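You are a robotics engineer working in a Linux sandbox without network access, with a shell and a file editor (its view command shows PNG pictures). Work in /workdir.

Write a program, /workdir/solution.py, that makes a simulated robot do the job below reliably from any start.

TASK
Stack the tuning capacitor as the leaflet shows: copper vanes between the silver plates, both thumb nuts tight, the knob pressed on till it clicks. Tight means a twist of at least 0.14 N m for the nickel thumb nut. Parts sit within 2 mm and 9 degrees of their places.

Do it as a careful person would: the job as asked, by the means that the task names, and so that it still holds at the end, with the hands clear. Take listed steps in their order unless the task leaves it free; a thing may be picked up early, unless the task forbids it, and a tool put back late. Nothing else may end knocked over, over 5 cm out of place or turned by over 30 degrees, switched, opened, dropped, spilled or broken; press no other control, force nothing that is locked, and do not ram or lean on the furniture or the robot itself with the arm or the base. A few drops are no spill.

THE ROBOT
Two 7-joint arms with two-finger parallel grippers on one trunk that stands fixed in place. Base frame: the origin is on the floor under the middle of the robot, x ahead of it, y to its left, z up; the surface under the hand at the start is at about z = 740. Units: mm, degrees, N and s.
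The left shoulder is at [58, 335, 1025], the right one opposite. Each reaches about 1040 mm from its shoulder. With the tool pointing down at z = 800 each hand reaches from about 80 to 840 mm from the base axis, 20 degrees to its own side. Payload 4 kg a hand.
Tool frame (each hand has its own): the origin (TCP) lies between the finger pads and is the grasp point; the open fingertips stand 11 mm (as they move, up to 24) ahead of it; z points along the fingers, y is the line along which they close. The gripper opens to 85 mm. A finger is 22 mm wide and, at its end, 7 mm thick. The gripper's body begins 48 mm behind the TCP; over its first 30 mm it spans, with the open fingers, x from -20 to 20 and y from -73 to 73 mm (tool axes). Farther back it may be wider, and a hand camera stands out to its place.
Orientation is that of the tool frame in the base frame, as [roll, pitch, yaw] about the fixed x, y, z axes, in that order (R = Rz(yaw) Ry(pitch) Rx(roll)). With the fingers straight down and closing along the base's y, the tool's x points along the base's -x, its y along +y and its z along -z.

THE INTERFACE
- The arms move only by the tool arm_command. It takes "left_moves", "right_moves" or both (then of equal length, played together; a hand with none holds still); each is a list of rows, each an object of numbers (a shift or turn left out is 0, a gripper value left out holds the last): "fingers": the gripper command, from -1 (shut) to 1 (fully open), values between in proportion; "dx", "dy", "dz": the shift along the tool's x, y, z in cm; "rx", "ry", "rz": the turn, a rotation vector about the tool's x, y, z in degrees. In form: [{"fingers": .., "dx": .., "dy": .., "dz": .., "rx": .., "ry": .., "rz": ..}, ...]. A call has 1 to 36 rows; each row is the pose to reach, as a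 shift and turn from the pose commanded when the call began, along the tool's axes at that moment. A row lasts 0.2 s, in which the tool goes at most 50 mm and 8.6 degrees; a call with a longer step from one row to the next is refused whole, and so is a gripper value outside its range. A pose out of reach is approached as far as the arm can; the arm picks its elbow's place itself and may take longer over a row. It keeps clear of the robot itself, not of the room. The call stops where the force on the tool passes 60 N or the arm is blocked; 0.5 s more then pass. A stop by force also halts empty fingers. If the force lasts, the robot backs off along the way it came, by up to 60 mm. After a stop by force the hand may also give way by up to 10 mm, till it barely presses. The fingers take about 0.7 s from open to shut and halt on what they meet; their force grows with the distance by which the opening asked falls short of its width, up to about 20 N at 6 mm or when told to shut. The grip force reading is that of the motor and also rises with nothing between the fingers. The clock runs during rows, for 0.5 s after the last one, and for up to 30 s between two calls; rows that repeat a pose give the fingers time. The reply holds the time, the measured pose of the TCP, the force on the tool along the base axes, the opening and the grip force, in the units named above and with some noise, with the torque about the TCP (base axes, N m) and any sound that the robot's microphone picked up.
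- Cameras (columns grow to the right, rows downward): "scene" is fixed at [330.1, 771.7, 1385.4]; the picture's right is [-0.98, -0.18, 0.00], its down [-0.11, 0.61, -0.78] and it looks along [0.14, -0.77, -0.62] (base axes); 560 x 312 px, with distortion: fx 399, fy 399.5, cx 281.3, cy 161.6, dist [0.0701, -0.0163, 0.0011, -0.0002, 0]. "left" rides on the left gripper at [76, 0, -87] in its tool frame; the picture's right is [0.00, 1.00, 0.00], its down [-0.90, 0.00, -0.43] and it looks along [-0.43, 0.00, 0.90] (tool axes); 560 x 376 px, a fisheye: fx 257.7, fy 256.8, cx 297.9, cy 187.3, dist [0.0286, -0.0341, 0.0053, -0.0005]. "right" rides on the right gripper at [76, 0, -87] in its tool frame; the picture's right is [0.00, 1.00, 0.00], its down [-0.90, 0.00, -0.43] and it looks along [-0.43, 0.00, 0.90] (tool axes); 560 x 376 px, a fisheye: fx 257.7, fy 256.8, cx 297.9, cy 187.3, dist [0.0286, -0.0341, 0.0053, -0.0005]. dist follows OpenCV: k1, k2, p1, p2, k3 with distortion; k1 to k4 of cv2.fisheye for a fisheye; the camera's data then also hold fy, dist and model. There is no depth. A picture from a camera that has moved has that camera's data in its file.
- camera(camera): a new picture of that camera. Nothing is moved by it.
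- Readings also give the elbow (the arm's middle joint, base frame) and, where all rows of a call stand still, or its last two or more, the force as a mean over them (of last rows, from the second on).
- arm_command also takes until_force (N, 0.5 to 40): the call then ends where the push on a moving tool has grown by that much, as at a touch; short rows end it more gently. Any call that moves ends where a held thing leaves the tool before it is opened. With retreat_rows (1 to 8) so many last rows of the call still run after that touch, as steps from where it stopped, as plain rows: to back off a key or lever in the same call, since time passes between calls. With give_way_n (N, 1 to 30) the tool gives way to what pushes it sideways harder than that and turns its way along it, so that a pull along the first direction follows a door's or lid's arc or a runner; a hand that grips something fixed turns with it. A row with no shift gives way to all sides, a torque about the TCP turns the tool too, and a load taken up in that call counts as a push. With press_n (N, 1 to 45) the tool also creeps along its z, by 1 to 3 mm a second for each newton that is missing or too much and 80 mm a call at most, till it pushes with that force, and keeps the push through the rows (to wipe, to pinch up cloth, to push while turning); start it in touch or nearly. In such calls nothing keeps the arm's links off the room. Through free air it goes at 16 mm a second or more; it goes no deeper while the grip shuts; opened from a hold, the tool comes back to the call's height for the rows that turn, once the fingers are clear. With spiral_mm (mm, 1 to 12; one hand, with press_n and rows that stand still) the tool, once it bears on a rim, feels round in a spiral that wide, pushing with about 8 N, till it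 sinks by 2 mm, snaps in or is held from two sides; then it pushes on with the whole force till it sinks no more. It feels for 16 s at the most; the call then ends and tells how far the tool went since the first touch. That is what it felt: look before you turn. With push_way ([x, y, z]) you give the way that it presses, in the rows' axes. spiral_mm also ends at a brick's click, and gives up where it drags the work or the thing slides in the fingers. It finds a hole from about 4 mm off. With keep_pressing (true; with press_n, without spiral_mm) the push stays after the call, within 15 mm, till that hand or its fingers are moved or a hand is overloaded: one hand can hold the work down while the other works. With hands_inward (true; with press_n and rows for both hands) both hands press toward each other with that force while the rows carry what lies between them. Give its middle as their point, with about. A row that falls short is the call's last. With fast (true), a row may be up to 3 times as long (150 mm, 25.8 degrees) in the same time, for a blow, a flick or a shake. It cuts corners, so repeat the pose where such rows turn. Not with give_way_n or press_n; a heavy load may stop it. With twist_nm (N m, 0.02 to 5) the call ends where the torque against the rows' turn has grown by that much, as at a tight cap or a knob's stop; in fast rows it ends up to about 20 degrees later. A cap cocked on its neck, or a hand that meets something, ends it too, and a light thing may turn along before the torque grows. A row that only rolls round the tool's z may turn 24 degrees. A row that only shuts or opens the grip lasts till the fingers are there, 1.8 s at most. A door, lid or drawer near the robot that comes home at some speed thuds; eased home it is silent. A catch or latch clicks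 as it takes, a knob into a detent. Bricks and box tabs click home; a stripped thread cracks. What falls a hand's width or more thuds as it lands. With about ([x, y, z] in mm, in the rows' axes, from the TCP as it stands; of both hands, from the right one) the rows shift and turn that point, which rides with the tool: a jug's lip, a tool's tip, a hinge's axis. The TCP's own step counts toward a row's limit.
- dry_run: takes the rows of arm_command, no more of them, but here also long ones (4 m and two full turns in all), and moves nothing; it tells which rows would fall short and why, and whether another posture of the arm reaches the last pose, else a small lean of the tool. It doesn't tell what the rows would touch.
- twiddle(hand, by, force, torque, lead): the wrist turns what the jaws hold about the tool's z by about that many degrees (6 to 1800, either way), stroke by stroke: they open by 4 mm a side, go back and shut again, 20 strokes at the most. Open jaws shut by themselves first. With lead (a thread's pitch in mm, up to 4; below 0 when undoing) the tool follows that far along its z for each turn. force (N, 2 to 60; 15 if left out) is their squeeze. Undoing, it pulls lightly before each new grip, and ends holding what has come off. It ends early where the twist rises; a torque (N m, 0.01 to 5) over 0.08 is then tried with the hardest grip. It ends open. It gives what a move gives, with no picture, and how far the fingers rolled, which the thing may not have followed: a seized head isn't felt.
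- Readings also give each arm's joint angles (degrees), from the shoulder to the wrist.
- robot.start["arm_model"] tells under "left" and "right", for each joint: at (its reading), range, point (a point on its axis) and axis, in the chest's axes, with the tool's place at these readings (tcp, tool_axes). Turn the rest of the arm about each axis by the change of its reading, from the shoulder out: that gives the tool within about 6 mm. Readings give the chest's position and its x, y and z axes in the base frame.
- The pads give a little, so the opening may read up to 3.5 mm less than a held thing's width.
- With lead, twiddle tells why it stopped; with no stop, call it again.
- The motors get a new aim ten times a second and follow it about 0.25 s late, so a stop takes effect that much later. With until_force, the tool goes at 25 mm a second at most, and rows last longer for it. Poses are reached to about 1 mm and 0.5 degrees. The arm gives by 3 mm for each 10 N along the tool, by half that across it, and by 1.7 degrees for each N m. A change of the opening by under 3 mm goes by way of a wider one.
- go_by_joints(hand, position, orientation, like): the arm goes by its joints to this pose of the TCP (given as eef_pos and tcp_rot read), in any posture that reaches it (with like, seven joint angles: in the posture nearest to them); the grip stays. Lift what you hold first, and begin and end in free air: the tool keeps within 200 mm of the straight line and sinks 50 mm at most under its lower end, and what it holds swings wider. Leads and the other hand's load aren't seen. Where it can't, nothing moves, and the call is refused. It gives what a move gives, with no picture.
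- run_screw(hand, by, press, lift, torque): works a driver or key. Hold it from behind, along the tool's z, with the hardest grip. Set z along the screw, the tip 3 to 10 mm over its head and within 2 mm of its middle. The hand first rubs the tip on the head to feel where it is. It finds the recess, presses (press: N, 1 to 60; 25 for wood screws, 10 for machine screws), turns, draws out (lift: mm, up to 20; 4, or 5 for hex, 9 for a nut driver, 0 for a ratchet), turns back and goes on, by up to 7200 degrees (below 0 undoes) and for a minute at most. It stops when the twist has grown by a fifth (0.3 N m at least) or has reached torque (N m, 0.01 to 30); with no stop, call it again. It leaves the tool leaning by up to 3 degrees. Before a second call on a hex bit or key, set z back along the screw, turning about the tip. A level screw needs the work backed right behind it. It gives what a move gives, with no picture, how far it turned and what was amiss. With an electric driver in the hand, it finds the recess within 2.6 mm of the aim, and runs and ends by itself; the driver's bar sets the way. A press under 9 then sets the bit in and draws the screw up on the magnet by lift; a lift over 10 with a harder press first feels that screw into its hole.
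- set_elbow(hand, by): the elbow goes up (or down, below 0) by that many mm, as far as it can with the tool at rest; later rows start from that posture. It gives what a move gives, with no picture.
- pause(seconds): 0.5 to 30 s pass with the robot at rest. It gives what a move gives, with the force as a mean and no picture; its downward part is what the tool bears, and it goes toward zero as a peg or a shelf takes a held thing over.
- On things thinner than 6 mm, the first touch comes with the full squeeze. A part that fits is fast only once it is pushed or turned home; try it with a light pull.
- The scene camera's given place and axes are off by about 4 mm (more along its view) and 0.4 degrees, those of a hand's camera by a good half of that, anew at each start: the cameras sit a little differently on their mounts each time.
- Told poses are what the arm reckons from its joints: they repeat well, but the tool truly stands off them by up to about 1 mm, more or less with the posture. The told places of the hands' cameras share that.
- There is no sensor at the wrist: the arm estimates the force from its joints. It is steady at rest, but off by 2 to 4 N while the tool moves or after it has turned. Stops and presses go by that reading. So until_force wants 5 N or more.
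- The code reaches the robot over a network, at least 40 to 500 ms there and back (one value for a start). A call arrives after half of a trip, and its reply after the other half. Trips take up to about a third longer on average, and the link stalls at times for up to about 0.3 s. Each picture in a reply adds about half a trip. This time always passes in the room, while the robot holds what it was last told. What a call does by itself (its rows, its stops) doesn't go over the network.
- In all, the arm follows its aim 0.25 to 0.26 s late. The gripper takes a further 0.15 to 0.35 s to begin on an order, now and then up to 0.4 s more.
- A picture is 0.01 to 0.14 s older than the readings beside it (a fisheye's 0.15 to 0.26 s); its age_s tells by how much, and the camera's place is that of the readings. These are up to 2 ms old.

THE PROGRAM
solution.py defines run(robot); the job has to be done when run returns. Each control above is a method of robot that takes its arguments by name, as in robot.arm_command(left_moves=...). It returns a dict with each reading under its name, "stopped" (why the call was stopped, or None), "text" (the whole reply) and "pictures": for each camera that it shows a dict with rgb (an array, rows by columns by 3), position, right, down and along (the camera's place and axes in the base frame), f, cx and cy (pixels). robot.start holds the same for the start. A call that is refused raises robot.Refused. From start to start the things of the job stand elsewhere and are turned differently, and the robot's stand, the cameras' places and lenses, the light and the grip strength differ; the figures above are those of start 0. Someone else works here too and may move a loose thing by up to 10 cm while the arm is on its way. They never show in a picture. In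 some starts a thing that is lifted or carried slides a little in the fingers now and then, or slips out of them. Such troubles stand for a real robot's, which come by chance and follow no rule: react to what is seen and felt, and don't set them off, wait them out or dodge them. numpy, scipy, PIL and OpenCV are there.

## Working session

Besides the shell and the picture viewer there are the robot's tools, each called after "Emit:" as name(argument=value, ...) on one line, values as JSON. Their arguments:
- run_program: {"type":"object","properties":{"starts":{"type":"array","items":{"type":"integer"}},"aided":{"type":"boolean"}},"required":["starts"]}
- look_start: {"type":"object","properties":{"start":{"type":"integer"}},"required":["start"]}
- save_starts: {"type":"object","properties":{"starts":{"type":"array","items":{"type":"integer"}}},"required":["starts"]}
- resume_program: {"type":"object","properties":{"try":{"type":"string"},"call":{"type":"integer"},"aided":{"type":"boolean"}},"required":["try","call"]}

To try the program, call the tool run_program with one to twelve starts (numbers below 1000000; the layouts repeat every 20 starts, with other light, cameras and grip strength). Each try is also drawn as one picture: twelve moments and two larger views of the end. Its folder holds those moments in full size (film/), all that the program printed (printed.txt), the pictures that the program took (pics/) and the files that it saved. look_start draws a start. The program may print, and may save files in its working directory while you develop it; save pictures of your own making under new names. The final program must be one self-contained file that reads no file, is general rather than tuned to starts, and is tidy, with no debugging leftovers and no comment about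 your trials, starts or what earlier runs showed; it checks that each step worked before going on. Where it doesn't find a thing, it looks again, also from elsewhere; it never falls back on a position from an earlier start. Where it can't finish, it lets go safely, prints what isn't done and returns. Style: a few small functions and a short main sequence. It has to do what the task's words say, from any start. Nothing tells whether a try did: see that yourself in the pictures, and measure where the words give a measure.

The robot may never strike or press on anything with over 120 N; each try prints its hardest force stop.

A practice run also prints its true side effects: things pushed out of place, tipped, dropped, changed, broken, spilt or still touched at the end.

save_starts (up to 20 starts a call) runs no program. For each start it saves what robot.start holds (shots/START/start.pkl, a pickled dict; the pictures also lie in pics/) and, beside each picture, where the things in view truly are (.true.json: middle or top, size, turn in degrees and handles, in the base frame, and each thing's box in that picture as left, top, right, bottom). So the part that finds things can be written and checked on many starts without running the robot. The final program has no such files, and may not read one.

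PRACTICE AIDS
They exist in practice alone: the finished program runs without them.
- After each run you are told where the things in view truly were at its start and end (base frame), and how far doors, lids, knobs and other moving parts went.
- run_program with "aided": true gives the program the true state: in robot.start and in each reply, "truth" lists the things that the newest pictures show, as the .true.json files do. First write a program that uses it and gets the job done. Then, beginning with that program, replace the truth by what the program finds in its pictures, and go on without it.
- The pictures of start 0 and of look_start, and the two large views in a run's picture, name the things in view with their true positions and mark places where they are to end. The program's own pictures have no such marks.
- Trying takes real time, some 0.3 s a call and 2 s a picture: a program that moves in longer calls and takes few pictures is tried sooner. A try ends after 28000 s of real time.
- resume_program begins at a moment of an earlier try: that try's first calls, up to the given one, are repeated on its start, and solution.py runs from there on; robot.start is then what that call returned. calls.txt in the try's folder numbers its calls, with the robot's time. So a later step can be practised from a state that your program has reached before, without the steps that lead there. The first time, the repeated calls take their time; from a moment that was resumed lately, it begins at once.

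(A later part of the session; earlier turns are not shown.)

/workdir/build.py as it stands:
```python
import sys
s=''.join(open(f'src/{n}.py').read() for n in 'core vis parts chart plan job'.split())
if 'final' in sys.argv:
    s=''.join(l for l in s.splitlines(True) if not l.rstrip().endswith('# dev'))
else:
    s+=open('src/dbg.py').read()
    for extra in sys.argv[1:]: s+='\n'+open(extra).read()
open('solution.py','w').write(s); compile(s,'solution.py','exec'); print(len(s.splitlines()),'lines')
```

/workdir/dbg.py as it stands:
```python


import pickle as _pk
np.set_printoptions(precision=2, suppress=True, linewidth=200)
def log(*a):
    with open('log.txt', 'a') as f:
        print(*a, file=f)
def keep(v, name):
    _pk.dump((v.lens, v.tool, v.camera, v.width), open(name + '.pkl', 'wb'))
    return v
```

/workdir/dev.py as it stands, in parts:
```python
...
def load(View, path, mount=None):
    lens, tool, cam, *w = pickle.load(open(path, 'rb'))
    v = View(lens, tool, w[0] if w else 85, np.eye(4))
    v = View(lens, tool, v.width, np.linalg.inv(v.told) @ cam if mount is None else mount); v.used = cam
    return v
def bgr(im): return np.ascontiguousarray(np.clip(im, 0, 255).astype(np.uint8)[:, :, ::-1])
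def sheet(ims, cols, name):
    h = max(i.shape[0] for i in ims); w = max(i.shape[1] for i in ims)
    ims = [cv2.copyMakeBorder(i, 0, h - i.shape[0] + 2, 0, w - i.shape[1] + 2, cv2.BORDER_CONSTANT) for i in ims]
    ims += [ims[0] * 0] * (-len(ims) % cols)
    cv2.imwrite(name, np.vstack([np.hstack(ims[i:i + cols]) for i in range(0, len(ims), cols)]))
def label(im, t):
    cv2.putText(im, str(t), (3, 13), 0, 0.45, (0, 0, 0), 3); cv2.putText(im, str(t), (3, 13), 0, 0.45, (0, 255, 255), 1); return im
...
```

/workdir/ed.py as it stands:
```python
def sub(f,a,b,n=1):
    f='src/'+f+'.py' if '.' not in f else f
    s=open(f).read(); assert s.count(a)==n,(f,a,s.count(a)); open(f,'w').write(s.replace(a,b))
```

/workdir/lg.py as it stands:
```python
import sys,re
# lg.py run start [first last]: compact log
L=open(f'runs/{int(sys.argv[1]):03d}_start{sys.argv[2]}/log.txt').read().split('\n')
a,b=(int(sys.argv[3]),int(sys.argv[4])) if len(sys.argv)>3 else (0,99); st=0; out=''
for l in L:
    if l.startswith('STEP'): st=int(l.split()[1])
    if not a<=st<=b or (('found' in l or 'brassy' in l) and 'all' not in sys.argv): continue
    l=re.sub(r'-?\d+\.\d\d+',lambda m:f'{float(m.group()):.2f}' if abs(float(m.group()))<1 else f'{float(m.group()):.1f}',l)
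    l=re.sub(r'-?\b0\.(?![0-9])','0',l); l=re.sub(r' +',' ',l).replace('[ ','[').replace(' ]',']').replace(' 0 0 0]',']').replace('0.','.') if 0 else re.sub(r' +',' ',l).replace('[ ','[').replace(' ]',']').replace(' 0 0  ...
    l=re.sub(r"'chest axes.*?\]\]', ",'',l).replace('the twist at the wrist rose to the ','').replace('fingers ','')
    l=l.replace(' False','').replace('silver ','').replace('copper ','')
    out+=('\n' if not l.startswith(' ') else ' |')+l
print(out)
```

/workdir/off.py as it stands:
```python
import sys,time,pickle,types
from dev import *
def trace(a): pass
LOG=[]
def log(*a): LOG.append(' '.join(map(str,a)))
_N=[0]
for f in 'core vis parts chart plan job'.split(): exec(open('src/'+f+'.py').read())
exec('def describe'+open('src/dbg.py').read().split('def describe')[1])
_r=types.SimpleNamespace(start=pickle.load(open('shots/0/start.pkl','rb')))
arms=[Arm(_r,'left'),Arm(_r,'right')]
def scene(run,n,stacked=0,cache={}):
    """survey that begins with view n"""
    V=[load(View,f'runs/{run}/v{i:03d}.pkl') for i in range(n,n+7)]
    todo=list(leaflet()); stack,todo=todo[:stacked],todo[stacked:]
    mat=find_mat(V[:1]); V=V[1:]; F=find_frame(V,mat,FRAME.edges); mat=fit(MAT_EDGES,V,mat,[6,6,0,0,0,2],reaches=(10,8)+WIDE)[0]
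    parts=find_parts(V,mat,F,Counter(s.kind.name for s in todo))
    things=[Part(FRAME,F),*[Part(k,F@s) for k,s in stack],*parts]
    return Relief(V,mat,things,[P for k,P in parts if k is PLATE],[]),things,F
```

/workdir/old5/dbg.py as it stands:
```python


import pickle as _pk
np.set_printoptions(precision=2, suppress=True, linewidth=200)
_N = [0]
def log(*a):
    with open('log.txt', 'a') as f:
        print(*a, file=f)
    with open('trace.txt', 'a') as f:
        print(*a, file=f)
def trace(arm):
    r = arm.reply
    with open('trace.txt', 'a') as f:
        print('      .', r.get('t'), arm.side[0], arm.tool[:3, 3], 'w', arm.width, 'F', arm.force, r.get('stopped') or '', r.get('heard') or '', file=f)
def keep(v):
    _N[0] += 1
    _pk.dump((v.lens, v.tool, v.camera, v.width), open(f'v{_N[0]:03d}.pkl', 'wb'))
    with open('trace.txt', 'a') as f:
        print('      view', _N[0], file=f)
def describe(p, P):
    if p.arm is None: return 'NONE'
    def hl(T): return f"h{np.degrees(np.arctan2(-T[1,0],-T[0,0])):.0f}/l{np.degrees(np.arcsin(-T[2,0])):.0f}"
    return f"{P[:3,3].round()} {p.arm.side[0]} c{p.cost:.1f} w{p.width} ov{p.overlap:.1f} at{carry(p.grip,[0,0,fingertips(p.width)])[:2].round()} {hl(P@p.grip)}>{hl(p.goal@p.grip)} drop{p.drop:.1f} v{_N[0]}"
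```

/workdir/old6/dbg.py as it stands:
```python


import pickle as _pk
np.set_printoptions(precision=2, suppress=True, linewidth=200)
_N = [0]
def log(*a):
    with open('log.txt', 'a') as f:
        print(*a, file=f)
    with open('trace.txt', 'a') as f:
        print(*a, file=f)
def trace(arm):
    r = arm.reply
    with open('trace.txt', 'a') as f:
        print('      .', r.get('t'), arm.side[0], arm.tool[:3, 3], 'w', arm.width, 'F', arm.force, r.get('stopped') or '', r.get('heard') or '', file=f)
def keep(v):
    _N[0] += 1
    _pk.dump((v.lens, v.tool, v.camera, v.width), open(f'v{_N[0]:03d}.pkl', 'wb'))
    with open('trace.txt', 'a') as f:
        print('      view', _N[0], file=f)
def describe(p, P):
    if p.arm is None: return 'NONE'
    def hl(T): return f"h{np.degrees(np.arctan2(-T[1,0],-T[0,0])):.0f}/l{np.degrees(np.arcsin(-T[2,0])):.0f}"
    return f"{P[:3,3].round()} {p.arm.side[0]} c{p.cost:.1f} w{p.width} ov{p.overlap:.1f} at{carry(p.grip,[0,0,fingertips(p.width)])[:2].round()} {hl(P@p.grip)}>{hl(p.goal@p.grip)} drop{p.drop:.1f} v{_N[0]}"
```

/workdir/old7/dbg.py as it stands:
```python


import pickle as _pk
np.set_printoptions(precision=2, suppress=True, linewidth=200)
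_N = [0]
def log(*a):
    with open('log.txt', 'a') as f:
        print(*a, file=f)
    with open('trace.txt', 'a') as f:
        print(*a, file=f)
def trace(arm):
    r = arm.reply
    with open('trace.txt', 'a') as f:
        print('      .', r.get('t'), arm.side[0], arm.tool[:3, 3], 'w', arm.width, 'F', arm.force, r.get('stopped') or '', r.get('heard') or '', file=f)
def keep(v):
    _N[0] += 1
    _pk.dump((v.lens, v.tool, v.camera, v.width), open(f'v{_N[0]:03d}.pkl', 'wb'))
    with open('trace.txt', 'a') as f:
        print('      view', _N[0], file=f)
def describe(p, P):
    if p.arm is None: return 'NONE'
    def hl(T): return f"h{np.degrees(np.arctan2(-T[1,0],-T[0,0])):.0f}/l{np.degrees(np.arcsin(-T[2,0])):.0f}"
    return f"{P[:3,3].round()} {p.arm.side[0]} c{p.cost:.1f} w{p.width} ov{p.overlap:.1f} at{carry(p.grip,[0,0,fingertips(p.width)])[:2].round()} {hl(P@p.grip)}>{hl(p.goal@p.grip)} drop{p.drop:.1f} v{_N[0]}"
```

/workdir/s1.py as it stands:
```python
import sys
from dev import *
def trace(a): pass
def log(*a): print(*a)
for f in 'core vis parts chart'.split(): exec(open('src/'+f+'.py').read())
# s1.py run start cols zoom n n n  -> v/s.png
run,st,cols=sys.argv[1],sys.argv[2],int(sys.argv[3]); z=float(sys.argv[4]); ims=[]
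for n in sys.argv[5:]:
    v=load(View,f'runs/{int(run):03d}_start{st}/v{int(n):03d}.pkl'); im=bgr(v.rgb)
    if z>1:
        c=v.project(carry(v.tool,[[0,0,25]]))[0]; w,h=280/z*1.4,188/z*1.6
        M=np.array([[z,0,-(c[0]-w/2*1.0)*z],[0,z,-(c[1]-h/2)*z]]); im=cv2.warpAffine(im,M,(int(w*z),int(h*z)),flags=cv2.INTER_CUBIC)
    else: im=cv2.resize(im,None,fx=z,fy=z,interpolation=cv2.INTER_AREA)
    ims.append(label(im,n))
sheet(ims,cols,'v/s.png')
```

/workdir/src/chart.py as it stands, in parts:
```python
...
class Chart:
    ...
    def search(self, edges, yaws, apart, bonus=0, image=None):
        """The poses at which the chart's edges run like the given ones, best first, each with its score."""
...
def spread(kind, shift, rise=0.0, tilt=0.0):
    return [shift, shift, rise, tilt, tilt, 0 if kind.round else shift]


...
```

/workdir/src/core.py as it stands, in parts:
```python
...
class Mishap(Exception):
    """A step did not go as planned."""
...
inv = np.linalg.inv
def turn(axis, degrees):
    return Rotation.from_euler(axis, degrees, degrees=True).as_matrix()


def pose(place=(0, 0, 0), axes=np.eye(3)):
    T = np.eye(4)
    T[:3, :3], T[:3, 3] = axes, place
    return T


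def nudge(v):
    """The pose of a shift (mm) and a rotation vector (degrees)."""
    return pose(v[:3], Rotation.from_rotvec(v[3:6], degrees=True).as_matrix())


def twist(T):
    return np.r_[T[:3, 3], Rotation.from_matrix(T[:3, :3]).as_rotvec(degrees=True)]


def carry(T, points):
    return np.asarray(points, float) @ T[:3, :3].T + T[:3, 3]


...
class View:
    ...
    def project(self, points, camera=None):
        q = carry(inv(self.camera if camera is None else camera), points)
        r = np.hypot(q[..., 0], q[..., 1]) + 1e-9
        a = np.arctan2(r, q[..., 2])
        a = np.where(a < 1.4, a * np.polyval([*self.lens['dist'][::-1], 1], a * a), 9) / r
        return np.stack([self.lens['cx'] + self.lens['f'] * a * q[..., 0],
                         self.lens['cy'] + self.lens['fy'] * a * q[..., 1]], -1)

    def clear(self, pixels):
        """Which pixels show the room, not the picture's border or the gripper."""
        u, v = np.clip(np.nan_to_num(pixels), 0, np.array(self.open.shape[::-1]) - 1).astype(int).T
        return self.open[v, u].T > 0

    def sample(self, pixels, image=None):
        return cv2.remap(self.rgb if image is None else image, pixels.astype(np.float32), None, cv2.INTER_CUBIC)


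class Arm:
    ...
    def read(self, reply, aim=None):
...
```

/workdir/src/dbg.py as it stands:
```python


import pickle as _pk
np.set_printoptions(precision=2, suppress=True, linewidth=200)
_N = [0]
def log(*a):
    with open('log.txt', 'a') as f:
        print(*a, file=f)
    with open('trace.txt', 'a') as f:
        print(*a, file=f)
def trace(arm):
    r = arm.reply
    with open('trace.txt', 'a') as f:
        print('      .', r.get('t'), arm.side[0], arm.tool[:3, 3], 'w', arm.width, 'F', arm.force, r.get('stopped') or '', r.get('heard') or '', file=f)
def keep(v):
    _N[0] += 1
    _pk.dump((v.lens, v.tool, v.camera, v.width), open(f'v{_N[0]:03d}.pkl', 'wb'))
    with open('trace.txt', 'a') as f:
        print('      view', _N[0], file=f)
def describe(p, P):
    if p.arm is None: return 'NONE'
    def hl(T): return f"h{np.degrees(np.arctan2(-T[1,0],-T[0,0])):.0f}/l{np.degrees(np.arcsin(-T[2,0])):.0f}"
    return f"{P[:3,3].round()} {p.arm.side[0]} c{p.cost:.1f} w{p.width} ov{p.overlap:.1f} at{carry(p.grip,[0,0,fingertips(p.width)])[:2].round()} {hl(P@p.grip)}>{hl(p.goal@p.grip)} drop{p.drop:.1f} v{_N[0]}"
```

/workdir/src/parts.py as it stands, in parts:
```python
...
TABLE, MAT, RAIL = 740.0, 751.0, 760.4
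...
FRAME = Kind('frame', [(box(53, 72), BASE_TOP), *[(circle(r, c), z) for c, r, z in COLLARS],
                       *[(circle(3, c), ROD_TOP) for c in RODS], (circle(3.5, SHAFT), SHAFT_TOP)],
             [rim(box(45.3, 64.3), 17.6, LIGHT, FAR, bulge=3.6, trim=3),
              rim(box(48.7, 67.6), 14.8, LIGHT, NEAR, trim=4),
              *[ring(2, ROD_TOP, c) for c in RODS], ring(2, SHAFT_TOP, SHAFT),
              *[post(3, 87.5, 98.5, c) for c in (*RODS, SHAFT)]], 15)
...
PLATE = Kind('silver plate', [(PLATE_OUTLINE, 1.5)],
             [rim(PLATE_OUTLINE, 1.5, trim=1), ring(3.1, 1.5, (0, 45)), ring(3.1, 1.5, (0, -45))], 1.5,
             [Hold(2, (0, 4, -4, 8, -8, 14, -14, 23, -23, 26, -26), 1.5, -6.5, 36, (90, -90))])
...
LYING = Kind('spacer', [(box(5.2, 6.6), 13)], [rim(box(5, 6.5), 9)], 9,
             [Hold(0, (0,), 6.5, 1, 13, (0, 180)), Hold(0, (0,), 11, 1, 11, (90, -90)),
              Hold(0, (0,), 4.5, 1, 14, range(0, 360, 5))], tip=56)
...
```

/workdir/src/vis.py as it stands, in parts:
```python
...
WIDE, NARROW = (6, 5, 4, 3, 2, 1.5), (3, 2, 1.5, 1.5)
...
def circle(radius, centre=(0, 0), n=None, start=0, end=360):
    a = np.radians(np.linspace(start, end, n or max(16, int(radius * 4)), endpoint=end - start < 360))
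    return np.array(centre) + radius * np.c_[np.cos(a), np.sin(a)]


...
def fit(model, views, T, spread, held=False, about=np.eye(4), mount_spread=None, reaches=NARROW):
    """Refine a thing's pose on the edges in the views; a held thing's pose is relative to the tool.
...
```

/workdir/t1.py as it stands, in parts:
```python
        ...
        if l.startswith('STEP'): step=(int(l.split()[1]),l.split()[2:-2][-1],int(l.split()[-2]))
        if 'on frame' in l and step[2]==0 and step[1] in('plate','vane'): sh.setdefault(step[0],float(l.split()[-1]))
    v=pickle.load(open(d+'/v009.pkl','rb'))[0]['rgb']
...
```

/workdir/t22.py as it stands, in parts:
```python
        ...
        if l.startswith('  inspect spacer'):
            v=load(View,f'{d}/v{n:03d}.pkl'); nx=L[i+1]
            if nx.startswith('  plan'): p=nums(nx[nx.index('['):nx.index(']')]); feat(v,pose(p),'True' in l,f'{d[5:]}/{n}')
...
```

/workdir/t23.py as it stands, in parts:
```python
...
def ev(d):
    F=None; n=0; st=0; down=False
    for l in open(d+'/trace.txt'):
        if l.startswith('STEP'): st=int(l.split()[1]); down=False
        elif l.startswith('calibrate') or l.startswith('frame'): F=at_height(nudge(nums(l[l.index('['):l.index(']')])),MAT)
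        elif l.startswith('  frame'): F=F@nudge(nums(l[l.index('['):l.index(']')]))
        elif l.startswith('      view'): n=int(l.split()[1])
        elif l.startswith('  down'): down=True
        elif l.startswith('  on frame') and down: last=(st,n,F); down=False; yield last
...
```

```bash
cd /workdir; cat > t2.py <<'E'
exec(open('off.py').read())
r='039_start118'
F=pose([524.5,90.7,751],turn('z',-72.8))
ims=[]
for n in (9,12,42,43,44,45,58,59):
    v=load(View,f'runs/{r}/v{n:03d}.pkl'); c=v.project(carry(F,[[10,0,32]]))[0]; z=2.2; w,h=170,200
    M=np.array([[z,0,-(c[0]-w/2)*z],[0,z,-(c[1]-h/2)*z]]); im=np.clip((bgr(v.rgb).astype(float)-155)*2.55,0,255).astype(np.uint8)
    ims.append(label(cv2.warpAffine(im,M,(int(w*z),int(h*z)),flags=cv2.INTER_CUBIC),str(n)))
sheet(ims,4,'v/s.png')
E
python t2.py; ls runs/039_start118/pics | head -5
```

```text
000_left.json
000_left.png
000_right.json
000_right.png
000_scene.json
```

View /workdir/v/s.png

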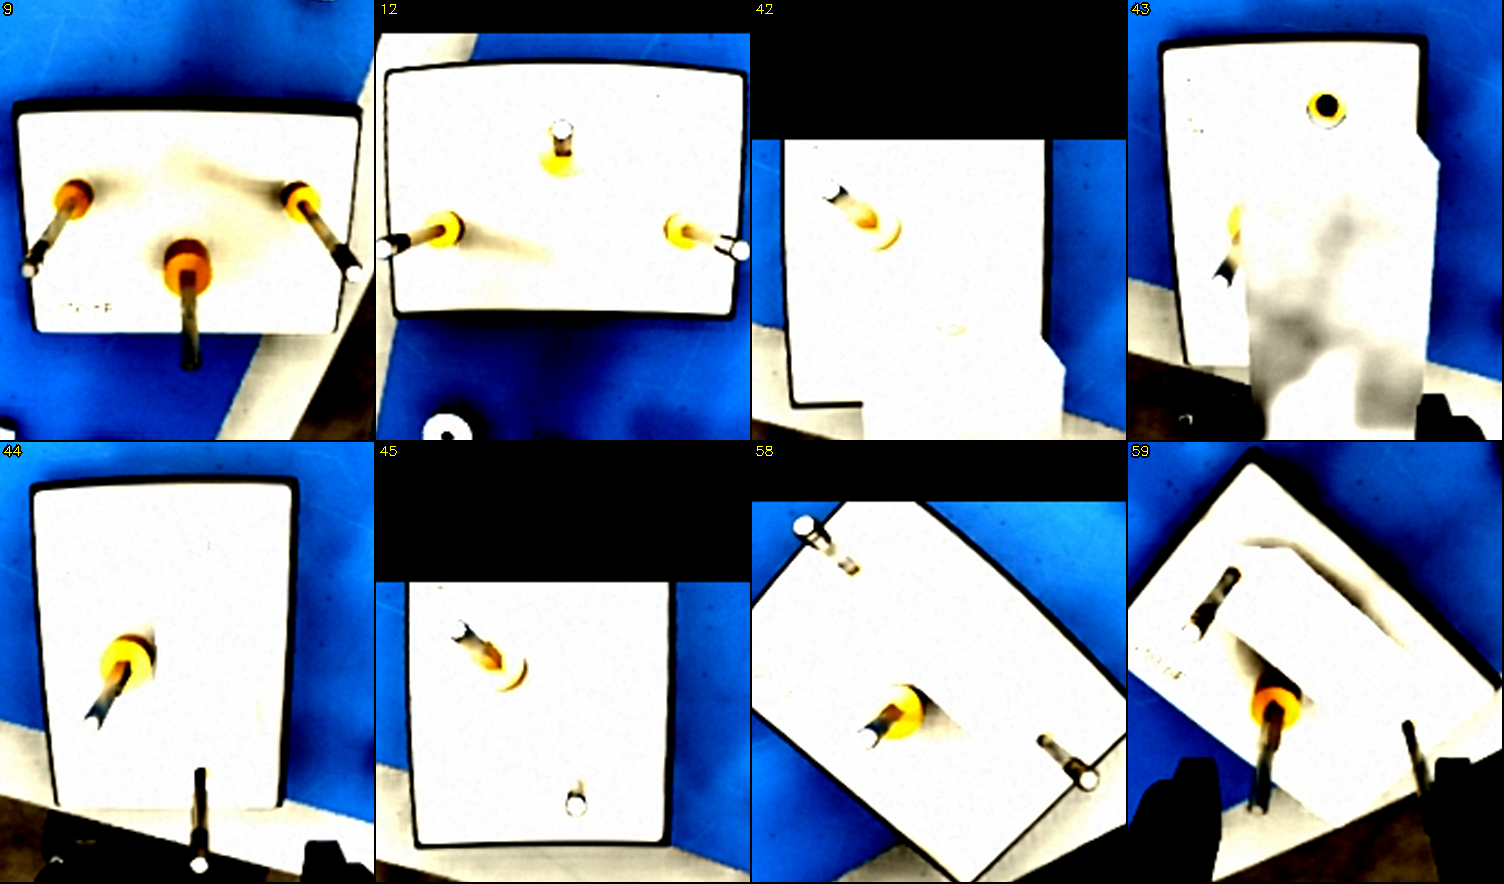

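```bash
cd /workdir; cat > t2.py <<'E'
exec(open('off.py').read())
np.set_printoptions(precision=2,suppress=True)
r='039_start118'
L=lambda n:load(View,f'runs/{r}/v{n:03d}.pkl')
for ns,P in (((16,),pose([522,297,760.4])),((16,17),pose([522,297,760.4])),((16,17,18),pose([522,297,760.4])),((18,),pose([522,297,760.4])),((26,),pose([538,296,760.4],turn('z',-3))),((26,27),pose([538,296,760.4],turn('z',-3))),((26,27,28),pose([538,296,760.4],turn('z',-3))),((13,),pose([522,280,760.4])),((36,),pose([662,280,760.4])),((39,),pose([662,297,760.4]))):
    V=[L(n) for n in ns]
    Q,s=fit(PLATE.edges,V,P,spread(PLATE,4),reaches=WIDE)
    A,b=fit(PLATE.edges,V,Q,spread(PLATE,4,8,10),reaches=WIDE)
    print(ns,twist(Q),round(s,2),twist(inv(Q)@A),round(b,2))
E
python t2.py; cat runs/0{27,37,39}_*/log.txt | grep "inspect" | awk '{l=$0; sub(/.*\[/,"",l); sub(/\].*/,"",l); split(l,a," "); if (a[3]>0.5||a[3]<-0.5||a[4]>1||a[4]<-1||a[5]>1||a[5]<-1) print}' | cut -c1-120 | head -30
```

```text
(16,) [521.23 296.49 760.4    0.     0.    -0.41] 0.69 [ 0.52  0.06  6.47  4.1  -1.78 -0.15] 0.89
(16, 17) [521.26 296.27 760.4    0.     0.    -0.36] 0.79 [ 0.29  0.24  5.31  1.97 -1.18 -0.09] 0.93
(16, 17, 18) [521.94 296.19 760.4    0.     0.    -0.17] 0.78 [ 0.09  0.19  1.03 -1.35 -0.02  0.24] 0.82
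(18,) [522.09 296.2  760.4    0.     0.     0.05] 0.94 [ 0.01 -0.01  1.46 -1.69  0.87 -0.01] 1.0
(26,) [537.9  295.45 760.4    0.     0.    -3.12] 0.76 [ 0.41  0.18  5.16  3.2  -0.44  0.12] 0.94
(26, 27) [537.98 295.28 760.4    0.     0.    -3.29] 0.78 [0.26 0.34 5.73 3.32 0.14 0.23] 0.97
(26, 27, 28) [538.61 295.95 760.4    0.     0.    -2.87] 0.76 [-0.01 -0.24 -0.28 -1.05  1.55  0.04] 0.76
(13,) [522.5  279.59 760.4    0.     0.     0.18] 0.96 [-0.03 -0.64  4.18 -3.35 -0.11 -0.  ] 0.99
(36,) [662.4  279.72 760.4    0.     0.     0.23] 0.92 [-0.13 -1.13  3.72 -2.02  0.42 -0.3 ] 0.96
(39,) [661.54 296.94 760.4    0.     0.    -0.61] 0.85 [ 0.14  0.18  4.13  2.19 -1.49  0.19] 0.94
  inspect silver plate 0 [-0.59  0.74  5.3   2.05 -1.3  -0.4 ] 0.9
  inspect silver plate 0 [-0.14  0.66  6.61  3.16 -3.67  0.15] 0.93
```

```bash
cd /workdir; cat > t3.py <<'E'
exec(open('off.py').read())
import glob,re
np.set_printoptions(precision=2,suppress=True)
def brass_share(views,P):
    points = carry(P, [(x, y, 0) for side in (45, -45) for x, y in circle(5.2, (0, side))])
    colours = np.vstack([view.sample(view.project(points[None]))[0, view.clear(view.project(points))] for view in views])
    return len(colours), [round(float(np.mean(colours[:, 2] < k * colours[:, 0])),2) for k in (0.8,0.7)]
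for d in ['runs/039_start118','runs/037_start88','runs/027_start63','runs/027_start73','runs/027_start66','runs/039_start100','runs/039_start115','runs/039_start113']:
    V=[];F=None;out=[]
    for l in open(d+'/trace.txt'):
        if l.startswith('      view'): V.append(int(l.split()[1]))
        if l.startswith('calibrate left'):
            F=nudge(np.array(re.search(r'\[([^]]*)\]',l).group(1).split(),float)); 
            if not out: out.append(('bare',brass_share([load(View,f'{d}/v{n:03d}.pkl') for n in V[-2:]],F@pose([15,0,31.8]))))
        if l.startswith('STEP'): st=int(l.split()[1])
        if 'on frame' in l and st in (0,3,4,7,8,11,12):
            vs=[load(View,f'{d}/v{n:03d}.pkl') for n in V[-2:]]
            G=fit(FRAME.edges,vs,F,[3,3,1,0,0,2])[0]
            out.append((st,brass_share(vs,G@pose([15,0,31.8+11.5*((st+1)//4)]))))
    print(d[5:],' '.join(f'{a}:{b[0]}{b[1]}' for a,b in out[:9]).replace(', ',' '))
E
python t3.py
```

```text
039_start118 bare:80[0.74 0.45] 0:60[0.0 0.0] 0:80[0.0 0.0] 0:80[0.0 0.0] 0:80[0.0 0.0] 0:80[0.0 0.0] 0:80[0.0 0.0] 0:80[0.0 0.0] 0:80[0.0 0.0]
037_start88 bare:80[0.93 0.64] 0:60[0.02 0.0] 3:80[0.89 0.79] 4:60[0.0 0.0] 7:51[0.94 0.84] 8:60[0.0 0.0] 11:66[0.89 0.64] 12:80[0.06 0.0]
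027_start63 bare:80[0.94 0.85] 0:80[0.04 0.0] 3:70[0.96 0.84] 4:60[0.03 0.0] 7:66[0.98 0.91] 8:80[0.09 0.0] 11:80[0.96 0.8] 12:80[0.15 0.0]
027_start73 bare:80[1.0 0.93] 0:80[0.29 0.28] 3:80[0.97 0.9] 4:60[0.45 0.3] 7:80[1.0 0.95] 8:60[0.52 0.35] 11:80[1.0 1.0] 12:60[0.47 0.32]
027_start66 bare:80[0.91 0.74] 0:80[0.06 0.0] 3:73[0.93 0.85] 4:60[0.07 0.02] 4:80[0.01 0.0] 7:80[0.96 0.84] 8:60[0.05 0.0] 11:80[0.96 0.88] 12:60[0.05 0.0]
039_start100 bare:80[0.88 0.79] 0:60[0.03 0.02] 3:80[0.93 0.82] 4:80[0.05 0.0] 4:80[0.04 0.0] 7:64[0.95 0.94] 8:60[0.08 0.0] 11:68[0.9 0.79] 12:80[0.15 0.0]
039_start115 bare:80[0.96 0.81] 0:60[0.03 0.0] 3:63[0.95 0.89] 4:60[0.03 0.0] 7:55[0.95 0.91] 8:60[0.02 0.0] 11:49[0.92 0.86] 12:60[0.05 0.05]
039_start113 bare:80[0.88 0.64] 0:60[0.02 0.0] 3:80[1.0 0.99] 4:60[0.05 0.0] 7:80[1.0 0.95] 8:60[0.05 0.0] 11:80[1.0 0.97] 12:80[0.16 0.0]
```

```bash
cd /workdir; python - <<'E'
from ed import sub
sub('chart',"        if better > share + 0.1:\n","        if better > share + 0.1 and carry(askew, kind.hull)[:, 2].min() < RAIL + 1:\n")
sub('chart',"""def lying_spacer(view""",'''def hides_brass(views, P):
    """Whether a plate at a pose hides the brass round both rods; white on white, its own edges may not show."""
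    points = carry(P, [(x, y, 0) for side in (45, -45) for x, y in circle(5.2, (0, side))])[None]
    colours = np.vstack([view.sample(view.project(points))[view.clear(view.project(points))] for view in views])
    return len(colours) > 30 and np.mean(colours[:, 2] < 0.8 * colours[:, 0]) < 0.3


def lying_spacer(view''')
sub('job',"""        return P if share > (0.42 if self.threaded else 0.56) else None
""","""        if kind is PLATE and self.threaded and share < 0.56 and hides_brass(views, guesses[0]):
            return guesses[0]
        return P if share > (0.42 if self.threaded else 0.56) else None
""")
E
python lg.py 39 115 13 13 | sed 's/ *| ways [^|]*//g' | cut -c1-520;  python lg.py 39 115 17 17 | sed 's/ *| ways [^|]*//g' | cut -c1-420; python lg.py 39 103 14 14 | sed 's/ *| ways [^|]*//g' | cut -c1-420; python lg.py 39 100 1 1 | sed 's/ *| ways [^|]*//g' | cut -c1-320
```

```text
STEP 13 spacer 0 836.8 | inspect spacer 56 [0.43 -0.1 0 0 0 7.2] 0.62 | plan [479. 329. 740.] l c5.4 w13 ov5.0 at[8. 0] h-63/l-10>h-90/l-66 drop0.0 v122
MISHAP the hand met something on its way to the spacer 875.4
STEP 13 spacer 1 875.4
frame [457.2 35.4 752.7 0 0 -0.15] 0.79| inspect spacer 56 [-0.13 -0.4 0 0 0 1.8] 0.55
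MISHAP the spacer is not where it was 931.3
STEP 13 spacer 2 931.3
frame [456.6 35.3 751.0 0 0 0.12] 0.82| frame [-0.86 -0.27 0 0 0 -0.21] 0.87 | on frame [-0.23 0.1 7.8] 0.35 | push NONE None
MISHAP a part lies where the cannot take it 975.1
STEP 13 spacer 3 975.1
frame [456.6 35.3 751.3 0 0 -0.22] 0.81
calibrate left [456.0 35.2 751. 0 0 -0.17] 0.84 [0.55 -0.14 3.6 -0.18 0.2 -0.06]| inspect spacer 56 [0.11 0.25 0 0 0 2.4] 0.6 | plan [480. 328. 740.] l c6.4 w14 ov3.5 at[0 0] h92/l0>h95/l0 drop0.0 v154 | near [-0.41 0.92 0] 1.0 | held [-0.13 0 0 0 0 0.01] 0.03 width 12.0 44.9 | inspect spacer 56 [1.3 -1.6 0 0 0 -24.3] 0.88 | plan [401. -161. 751.] l c2.3 w13 ov5.5 at[-8. 0] h96/l0>h30/l-56 drop0.0 v158 | near [-0.97 0.38 0] 1.0 | held [0.27 0 0] 0.03 width 12.0 45.1 | inspect spacer 0 [0.68 1.0 0] 0.81 | plan True 

STEP 17 thumb nut 0 1571.3| inspect thumb nut 0 [-0.38 -0.17 0] 0.92 | plan True [290. -87. 751.] l c0.5 w22 ov11.0 at[0 0] h150/l0>h150/l0 drop0.0 v197 | near [-0.03 0.11 0.1] 0.8 | held [-0.31 0.2 0] 0.72 width 21.5 44.4
MISHAP the thumb nut slipped out of the 1593.2
STEP 17 thumb nut 1 1593.2
frame [457.0 36.0 753.1 0 0 0.11] 0.67| inspect thumb nut 55 [-1.2 0.5 0] 0.87 | plan [281. -120. 751.] l c2.3 w22 ov5.9 at[-4. 4.] h135/l30>h75/l-55 drop2.6 v207 | near [-0.1 0.04 -0.05] 0.87 | held [-0.4 0.69 0] 0.9 width 22.0 45.0
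MISHAP the thumb nut lay wrongly and had to be laid anew 1670.5
STEP 17 thumb nut 2 1670.5
frame [456.3 35.9 751.3 0 0 -0.37] 0.66
calibrate right [455.3 35.8 751. 0 0 -0.15] 0.74 [0.09 0.16 -1.8 0.13 -0.05 0.09]| inspect thumb nut 45 [-1.5 0.99 0 0 0 -2.9] 0.87 | plan [523. -172. 751.] r c4.3 w22 ov6.0 at[3. 0] h80/l30>h105/l-45 drop2.8 v222 | near [0.17 0.07 -0.22 0 0 -0.38] 0.8 | held [-1.1 0.04 -0.01 0 0 -0.07] 0.72 width 21.2 44.5
MISHAP the thumb nut lay wrongly and had to be laid anew 1788.6
STEP 17 thumb nut 3 1788.6
frame [456.1 35.9 751.0 0 0 -0.3] 0.72
calibrate left [455.9 35.7 751. 0 0 -0.06] 0.75 [0.5 -0.14 3.7 -0.18 0.23 -0.16]| inspect thumb nut 0 [-0.75 -0.04 0] 0.96 | plan True [440. -176. 751.] l c0.5 w22 ov11.0 at[0 0] h135/l0>h135/l0 drop0.0 v237 | near [0.02 -0.03 -0.13] 0.78 | held [0.05 0.72 0] 0.67 width 21.2 44.8 | frame [0.32 0.02 -0.1 0 0 0.08] 0.78 | same [-0.12 0.04 0] 0.63 slid [-0.06 -0.03 -0.03 -0.51 -0.53 0] 0.66 | down 0.1 0.0  | frame [-0.1

STEP 14 spacer 0 947.5 | inspect spacer 0 [-0.92 0.17 0] 0.97 | plan True [242. -49. 740.] l c1.2 w13 ov7.1 at[0 0] h180/l10>h-180/l10 drop0.0 v123 | near [-0.01 0 0.02] 0.03
MISHAP the spacer is not where it was 964.3
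STEP 14 spacer 1 964.3
frame [456.2 85.4 750.8 0 0 -0.09] 0.82| inspect spacer 0 [-0.79 0.12 0] 0.97 | plan True [246. 25. 740.] l c1.2 w13 ov7.1 at[0 0] h180/l10>h180/l10 drop0.0 v132 | near [-0.16 -0.09 0.36] 0.98 | held [-0.32 -0.06 0] 0.85 width 12.7 40.6 | frame [-0.5 0.18 -0.15 0 0 0.03] 0.75 | same [0.16 -0.02 -0.02] 1.0 slid [-0.08 -0.02 0.12 0 1.2 0] 1.0 | down 0.7 0.0  | frame [-0.23 0.02 -0.09 0 0 0.04] 0.72 | on frame [0.68 0.0

STEP 1 spacer 0 194.4 | inspect spacer 0 [-0.31 0.48 0] 0.92 | plan True [342. 106. 751.] l c0.9 w13 ov9.0 at[0 0] h-165/l0>h-165/l0 drop0.0 v23 | near [0 0 0] 0.0
MISHAP the spacer is not where it was 213.4
STEP 1 spacer 1 213.4
frame [456.1 85.5 751.6 0 0 -0.06] 0.79| inspect spacer 0 [-0.09 0.04 0] 0.97 | plan True [512. 202. 751.] l c0.9 w13 ov9.0 at[0 0] h-150/l0>h-150/l0 drop0.0 v32 | near [0.04 -0.07 0.08] 0.94 | held [-0.03 -0.66 0] 0.74 width 12.0 29.7 | frame [-0.02 0.07 0.02 0 0 0.21] 0.91 | same [0.01 0.23 -0.01] 0.82 slid [-0.06 0.
```

```bash
cd /workdir; sed -n '/^STEP 13 spacer 0/,/^STEP 13 spacer 3/p' runs/039_start115/trace.txt | grep -v "ways\|found [ctk]\|found silver" | grep "found\|brassy\|stopped\|view 12[0-3]\|STEP\|plan" | cut -c1-150 | awk 'NR<=12 || /479|480|478|STEP/' | head -30; python s1.py 39 115 2 1 121 122 154 155
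```

```text
STEP 13 spacer 0 836.8
      view 121
     brassy 0.28 0.95 0.74
      view 122
     brassy 0.27 1.0 0.62
  plan False [479. 329. 740.] l c5.4 w13 ov5.0 at[ 8. -0.] h-63/l-10>h-90/l-66 drop0.0 v122
      . 874.1 l [477.3 331.8 813.3] w 20.5 F [0.7 2.2 3.4] stopped in row 21 (left hand): the force on the tool changed by as much as was asked; the c
      . 875.4 l [477.5 332.1 813.2] w 20.5 F [-2.6 -0.4  1.2] stopped in row 3 (left hand): the force on the tool changed by as much as was asked; the
STEP 13 spacer 1 875.4
      view 123
     brassy 0.23 0.89 1.0
  found spacer 0 0 True [479.36 328.11 740.     0.     0.   115.64] 1.23 1.0
STEP 13 spacer 2 931.3
  found spacer 0 0 True [479.89 327.98 740.     0.     0.    54.53] 1.18 0.0
STEP 13 spacer 3 975.1
```

View /workdir/v/s.png

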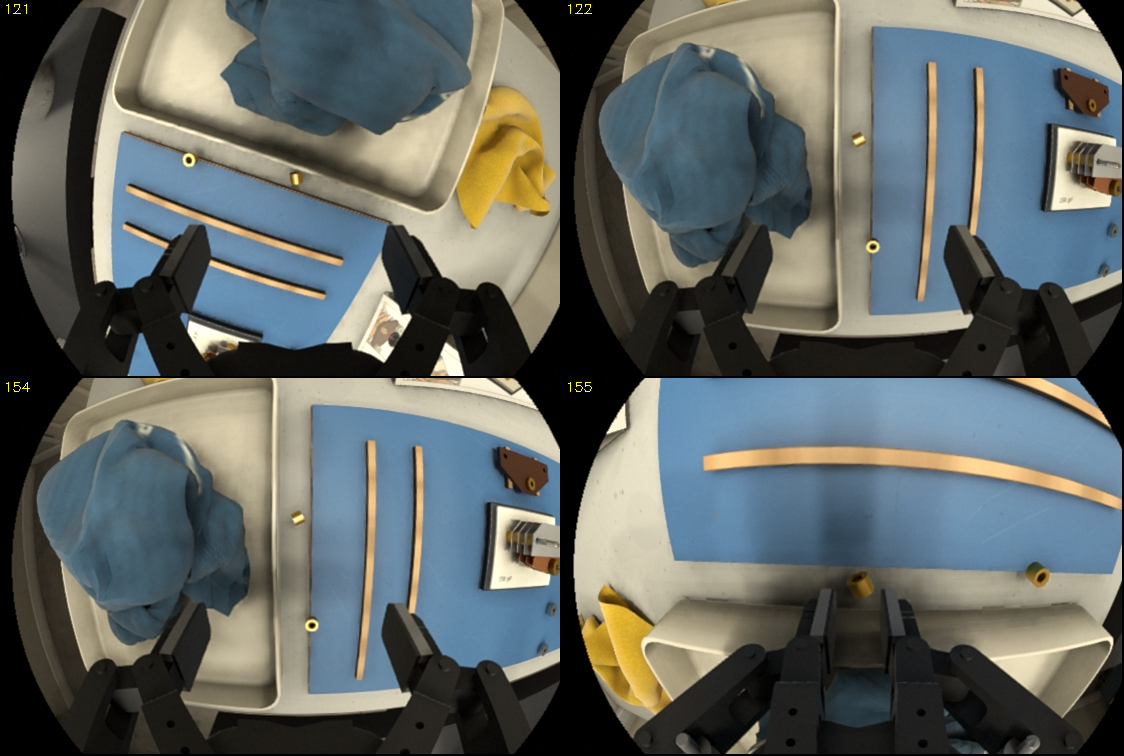

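```bash
cd /workdir; python - <<'E'
from ed import sub
sub('job',"        if share < 0.55:\n            raise Mishap(f'the {kind.name} is not where it was')","        if share < (0.4 if seen.kind is LYING else 0.55):\n            raise Mishap(f'the {kind.name} is not where it was')")
E
python build.py; ls shots | tr '\n' ' '
```

```text
1413 lines
0 1 10 11 12 13 14 15 16 17 18 19 2 3 4 5 6 7 8 9 
```

Emit:
save_starts(starts=[200,201,202,203,204,205,206,207,208,209,210,211,212,213,214,215,216,217,218,219])

```text
shots/200: start.pkl, pics/000_scene.true.json, pics/000_right.true.json, pics/000_left.true.json
shots/201: start.pkl, pics/000_scene.true.json, pics/000_right.true.json, pics/000_left.true.json
shots/202: start.pkl, pics/000_scene.true.json, pics/000_right.true.json, pics/000_left.true.json
shots/203: start.pkl, pics/000_scene.true.json, pics/000_right.true.json, pics/000_left.true.json
shots/204: start.pkl, pics/000_scene.true.json, pics/000_right.true.json, pics/000_left.true.json
shots/205: start.pkl, pics/000_scene.true.json, pics/000_right.true.json, pics/000_left.true.json
shots/206: start.pkl, pics/000_scene.true.json, pics/000_right.true.json, pics/000_left.true.json
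shots/207: start.pkl, pics/000_scene.true.json, pics/000_right.true.json, pics/000_left.true.json
shots/208: start.pkl, pics/000_scene.true.json, pics/000_right.true.json, pics/000_left.true.json
shots/209: start.pkl, pics/000_scene.true.json, pics/000_right.true.json, pics/000_left.true.json
shots/210: start.pkl, pics/000_scene.true.json, pics/000_right.true.json, pics/000_left.true.json
shots/211: start.pkl, pics/000_scene.true.json, pics/000_right.true.json, pics/000_left.true.json
shots/212: start.pkl, pics/000_scene.true.json, pics/000_right.true.json, pics/000_left.true.json
shots/213: start.pkl, pics/000_scene.true.json, pics/000_right.true.json, pics/000_left.true.json
shots/214: start.pkl, pics/000_scene.true.json, pics/000_right.true.json, pics/000_left.true.json
shots/215: start.pkl, pics/000_scene.true.json, pics/000_right.true.json, pics/000_left.true.json
shots/216: start.pkl, pics/000_scene.true.json, pics/000_right.true.json, pics/000_left.true.json
shots/217: start.pkl, pics/000_scene.true.json, pics/000_right.true.json, pics/000_left.true.json
shots/218: start.pkl, pics/000_scene.true.json, pics/000_right.true.json, pics/000_left.true.json
shots/219: start.pkl, pics/000_scene.true.json, pics/000_right.true.json, pics/000_left.true.json
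```

Emit:
save_starts(starts=[220,221,222,223,224,225,226,227,228,229,230,231,232,233,234,235,236,237,238,239])

```text
shots/220: start.pkl, pics/000_scene.true.json, pics/000_right.true.json, pics/000_left.true.json
shots/221: start.pkl, pics/000_scene.true.json, pics/000_right.true.json, pics/000_left.true.json
shots/222: start.pkl, pics/000_scene.true.json, pics/000_right.true.json, pics/000_left.true.json
shots/223: start.pkl, pics/000_scene.true.json, pics/000_right.true.json, pics/000_left.true.json
shots/224: start.pkl, pics/000_scene.true.json, pics/000_right.true.json, pics/000_left.true.json
shots/225: start.pkl, pics/000_scene.true.json, pics/000_right.true.json, pics/000_left.true.json
shots/226: start.pkl, pics/000_scene.true.json, pics/000_right.true.json, pics/000_left.true.json
shots/227: start.pkl, pics/000_scene.true.json, pics/000_right.true.json, pics/000_left.true.json
shots/228: start.pkl, pics/000_scene.true.json, pics/000_right.true.json, pics/000_left.true.json
shots/229: start.pkl, pics/000_scene.true.json, pics/000_right.true.json, pics/000_left.true.json
shots/230: start.pkl, pics/000_scene.true.json, pics/000_right.true.json, pics/000_left.true.json
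shots/231: start.pkl, pics/000_scene.true.json, pics/000_right.true.json, pics/000_left.true.json
shots/232: start.pkl, pics/000_scene.true.json, pics/000_right.true.json, pics/000_left.true.json
shots/233: start.pkl, pics/000_scene.true.json, pics/000_right.true.json, pics/000_left.true.json
shots/234: start.pkl, pics/000_scene.true.json, pics/000_right.true.json, pics/000_left.true.json
shots/235: start.pkl, pics/000_scene.true.json, pics/000_right.true.json, pics/000_left.true.json
shots/236: start.pkl, pics/000_scene.true.json, pics/000_right.true.json, pics/000_left.true.json
shots/237: start.pkl, pics/000_scene.true.json, pics/000_right.true.json, pics/000_left.true.json
shots/238: start.pkl, pics/000_scene.true.json, pics/000_right.true.json, pics/000_left.true.json
shots/239: start.pkl, pics/000_scene.true.json, pics/000_right.true.json, pics/000_left.true.json
```

```bash
cd /workdir; cat > t4.py <<'E'
import glob,cv2,numpy as np
rows=[]
for f in glob.glob('shots/*/pics/000_left.png')+glob.glob('runs/0[23]*/pics/000_left.png'):
    s=f.split('/')[1]; r=[]
    for side in ('left','right'):
        im=cv2.imread(f.replace('left',side)).astype(float)[:230,100:460]
        blue=(im[...,0]-im[...,2])/(im.sum(2)+30)
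        m=blue>np.percentile(blue,80)
        r+= [(im.min(2)>=250).mean(), np.median(im[m][:,0]), np.median(blue[m])]
    rows.append((s.split('start')[-1]+('*' if 'start' in s else ''),*r))
rows=list({r[0]:r for r in rows}.values())
f=lambda r:f'{r[0]}:sat{r[1]:.3f},B{r[2]:.0f},b{r[3]:.2f}'
print(len(rows))
print('sat',*map(f,sorted(rows,key=lambda r:-r[1])[:12]))
print('bright',*map(f,sorted(rows,key=lambda r:-r[2])[:8]))
print('dark',*map(f,sorted(rows,key=lambda r:r[2])[:10]))
print('warm',*map(f,sorted(rows,key=lambda r:r[3])[:8]))
print('cold',*map(f,sorted(rows,key=lambda r:-r[3])[:8]))
E
python t4.py
```

```text
100
sat 118*:sat0.279,B255,b0.10 211:sat0.244,B250,b0.15 3:sat0.225,B239,b0.10 3*:sat0.225,B239,b0.10 237:sat0.197,B238,b0.17 220:sat0.160,B229,b0.13 0:sat0.159,B223,b0.21 8:sat0.155,B234,b0.15 63*:sat0.139,B186,b0.15 16:sat0.138,B234,b0.16 236:sat0.137,B241,b0.12 66*:sat0.136,B234,b0.14
bright 118*:sat0.279,B255,b0.10 211:sat0.244,B250,b0.15 236:sat0.137,B241,b0.12 3:sat0.225,B239,b0.10 3*:sat0.225,B239,b0.10 237:sat0.197,B238,b0.17 8:sat0.155,B234,b0.15 16:sat0.138,B234,b0.16
dark 87*:sat0.000,B145,b0.11 6:sat0.000,B148,b0.17 6*:sat0.000,B148,b0.17 212:sat0.000,B153,b0.19 14:sat0.000,B157,b0.19 225:sat0.000,B158,b0.14 234:sat0.000,B159,b0.15 2:sat0.000,B161,b0.13 2*:sat0.000,B161,b0.13 221:sat0.039,B162,b0.17
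warm 73*:sat0.068,B184,b0.08 118*:sat0.279,B255,b0.10 3:sat0.225,B239,b0.10 3*:sat0.225,B239,b0.10 87*:sat0.000,B145,b0.11 15:sat0.025,B193,b0.12 216:sat0.000,B203,b0.12 75*:sat0.080,B205,b0.12
cold 0:sat0.159,B223,b0.21 17:sat0.000,B220,b0.20 106*:sat0.000,B185,b0.19 14:sat0.000,B157,b0.19 212:sat0.000,B153,b0.19 7:sat0.000,B196,b0.19 101*:sat0.001,B167,b0.19 1:sat0.000,B186,b0.19
```

Emit:
run_program(starts=[118,211])

```text
start 118: the program ran to its end; ended at 1257 s after 601 calls; force stops 0; side effects: none; picture: runs/042_start118/film.png
truly, at the start (base frame, mm): capacitor frame middle [525.0, 91.0, 802.0], turned -163.0 degrees; fixed plate middle [525.0, 280.0, 761.0], turned -90.0 degrees; brass spacer middle [473.0, 230.0, 756.0], turned -1.0 degrees; brass spacer middle [782.0, 192.0, 756.0], turned 127.0 degrees; copper moving vane middle [526.0, -120.0, 757.0], turned -90.0 degrees; fixed plate middle [595.0, 280.0, 761.0], turned -90.0 degrees; brass spacer middle [462.0, 260.0, 746.0], turned -61.0 degrees; brass spacer middle [809.0, 149.0, 745.0], turned 6.0 degrees; copper moving vane middle [614.0, -120.0, 757.0], turned -90.0 degrees; fixed plate middle [665.0, 280.0, 761.0], turned -90.0 degrees; brass spacer middle [640.0, 176.0, 756.0], turned -86.0 degrees; brass spacer middle [743.0, -52.0, 756.0], turned 140.0 degrees; copper moving vane middle [702.0, -120.0, 757.0], turned -90.0 degrees; fixed plate middle [735.0, 280.0, 761.0], turned -90.0 degrees; brass spacer middle [441.0, -74.0, 745.0], turned 54.0 degrees; brass spacer middle [448.0, 327.0, 745.0], turned 16.0 degrees
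truly, at the end (base frame, mm): capacitor frame middle [525.0, 91.0, 802.0], turned -163.0 degrees; fixed plate middle [530.0, 74.0, 784.0], turned -163.0 degrees; brass spacer middle [572.0, 89.0, 789.0], turned -29.0 degrees; brass spacer middle [782.0, 192.0, 756.0], turned 127.0 degrees; copper moving vane middle [558.0, -125.0, 757.0], turned -98.0 degrees; fixed plate middle [595.0, 280.0, 761.0], turned -90.0 degrees; brass spacer middle [462.0, 261.0, 746.0], turned -61.0 degrees; brass spacer middle [809.0, 149.0, 745.0], turned 6.0 degrees; copper moving vane middle [526.0, 87.0, 794.0], turned -162.0 degrees; fixed plate middle [665.0, 280.0, 761.0], turned -90.0 degrees; brass spacer middle [486.0, 63.0, 789.0], turned -87.0 degrees; copper moving vane middle [702.0, -120.0, 757.0], turned -90.0 degrees; fixed plate middle [735.0, 280.0, 761.0], turned -90.0 degrees; brass spacer middle [441.0, -74.0, 745.0], turned 54.0 degrees; brass spacer middle [448.0, 327.0, 745.0], turned 16.0 degrees; top plate middle [753.0, 85.0, 764.0], turned -90.0 degrees
Step 2: the spacer is not where it was
Step 3: the spacer is not on its seat
Step 4: the copper vane lay too close to something and was pushed clear
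Step 4: the copper vane lay too close to something and was pushed clear
Step 4: the copper vane lay too close to something and was pushed clear
Step 4: the copper vane lay too close to something and was pushed clear
Step 4: the copper vane is not on its seat
Step 4: a copper vane is missing
Step 4: a copper vane is missing
Step 4: a copper vane is missing
Step 4: a copper vane is missing
Step 4: a copper vane is missing
Step 4: a copper vane is missing
Step 4: a copper vane is missing
Not done: copper vane, silver plate, spacer, spacer, copper vane, silver plate, spacer, spacer, copper vane, silver plate, spacer, spacer, top plate, thumb nut, thumb nut, knob

start 211: the program ran to its end; ended at 1858 s after 945 calls; force stops 0; side effects: none; picture: runs/042_start211/film.png
truly, at the start (base frame, mm): capacitor frame middle [429.0, 93.0, 802.0], turned 90.0 degrees; fixed plate middle [318.0, 237.0, 761.0], turned -90.0 degrees; brass spacer middle [289.0, -16.0, 756.0], turned 81.0 degrees; brass spacer middle [622.0, -36.0, 745.0], turned -119.0 degrees; copper moving vane middle [318.0, -163.0, 757.0], turned -90.0 degrees; fixed plate middle [388.0, 237.0, 761.0], turned -90.0 degrees; brass spacer middle [237.0, -163.0, 745.0], turned 21.0 degrees; brass spacer middle [536.0, -42.0, 756.0], turned -125.0 degrees; copper moving vane middle [406.0, -163.0, 757.0], turned -90.0 degrees; fixed plate middle [458.0, 237.0, 761.0], turned -90.0 degrees; brass spacer middle [264.0, -84.0, 756.0], turned -9.0 degrees; brass spacer middle [620.0, 47.0, 745.0], turned 53.0 degrees; copper moving vane middle [494.0, -163.0, 757.0], turned -90.0 degrees; fixed plate middle [528.0, 236.0, 761.0], turned -90.0 degrees; brass spacer middle [510.0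, 135.0, 756.0], turned 92.0 degrees; brass spacer middle [551.0, 138.0, 756.0], turned 78.0 degrees
truly, at the end (base frame, mm): capacitor frame middle [429.0, 93.0, 802.0], turned 90.0 degrees; fixed plate middle [412.0, 93.0, 818.0], turned 90.0 degrees; copper moving vane middle [426.0, 93.0, 817.0], turned 90.0 degrees; fixed plate middle [412.0, 93.0, 795.0], turned 90.0 degrees; brass spacer middle [414.0, 48.0, 824.0], turned 22.0 degrees; brass spacer middle [414.0, 48.0, 801.0], turned -158.0 degrees; copper moving vane middle [426.0, 93.0, 794.0], turned 89.0 degrees; fixed plate middle [412.0, 93.0, 784.0], turned 89.0 degrees; brass spacer middle [414.0, 48.0, 812.0], turned 85.0 degrees; copper moving vane middle [426.0, 93.0, 806.0], turned 90.0 degrees; fixed plate middle [412.0, 93.0, 806.0], turned 89.0 degrees; brass spacer middle [414.0, 48.0, 789.0], turned 92.0 degrees; top plate middle [430.0, 92.0, 833.0], turned 90.0 degrees; nickel thumb nut middle [414.0, 138.0, 841.0], turned 179.0 degrees; nickel thumb nut middle [414.0, 48.0, 841.0], turned -159.0 degrees; skirted knob middle [442.0, 93.0, 853.0], turned -91.0 degrees
Step 2: the spacer is not on its seat
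Step 14: the spacer slipped out of the fingers
The capacitor is stacked.
```

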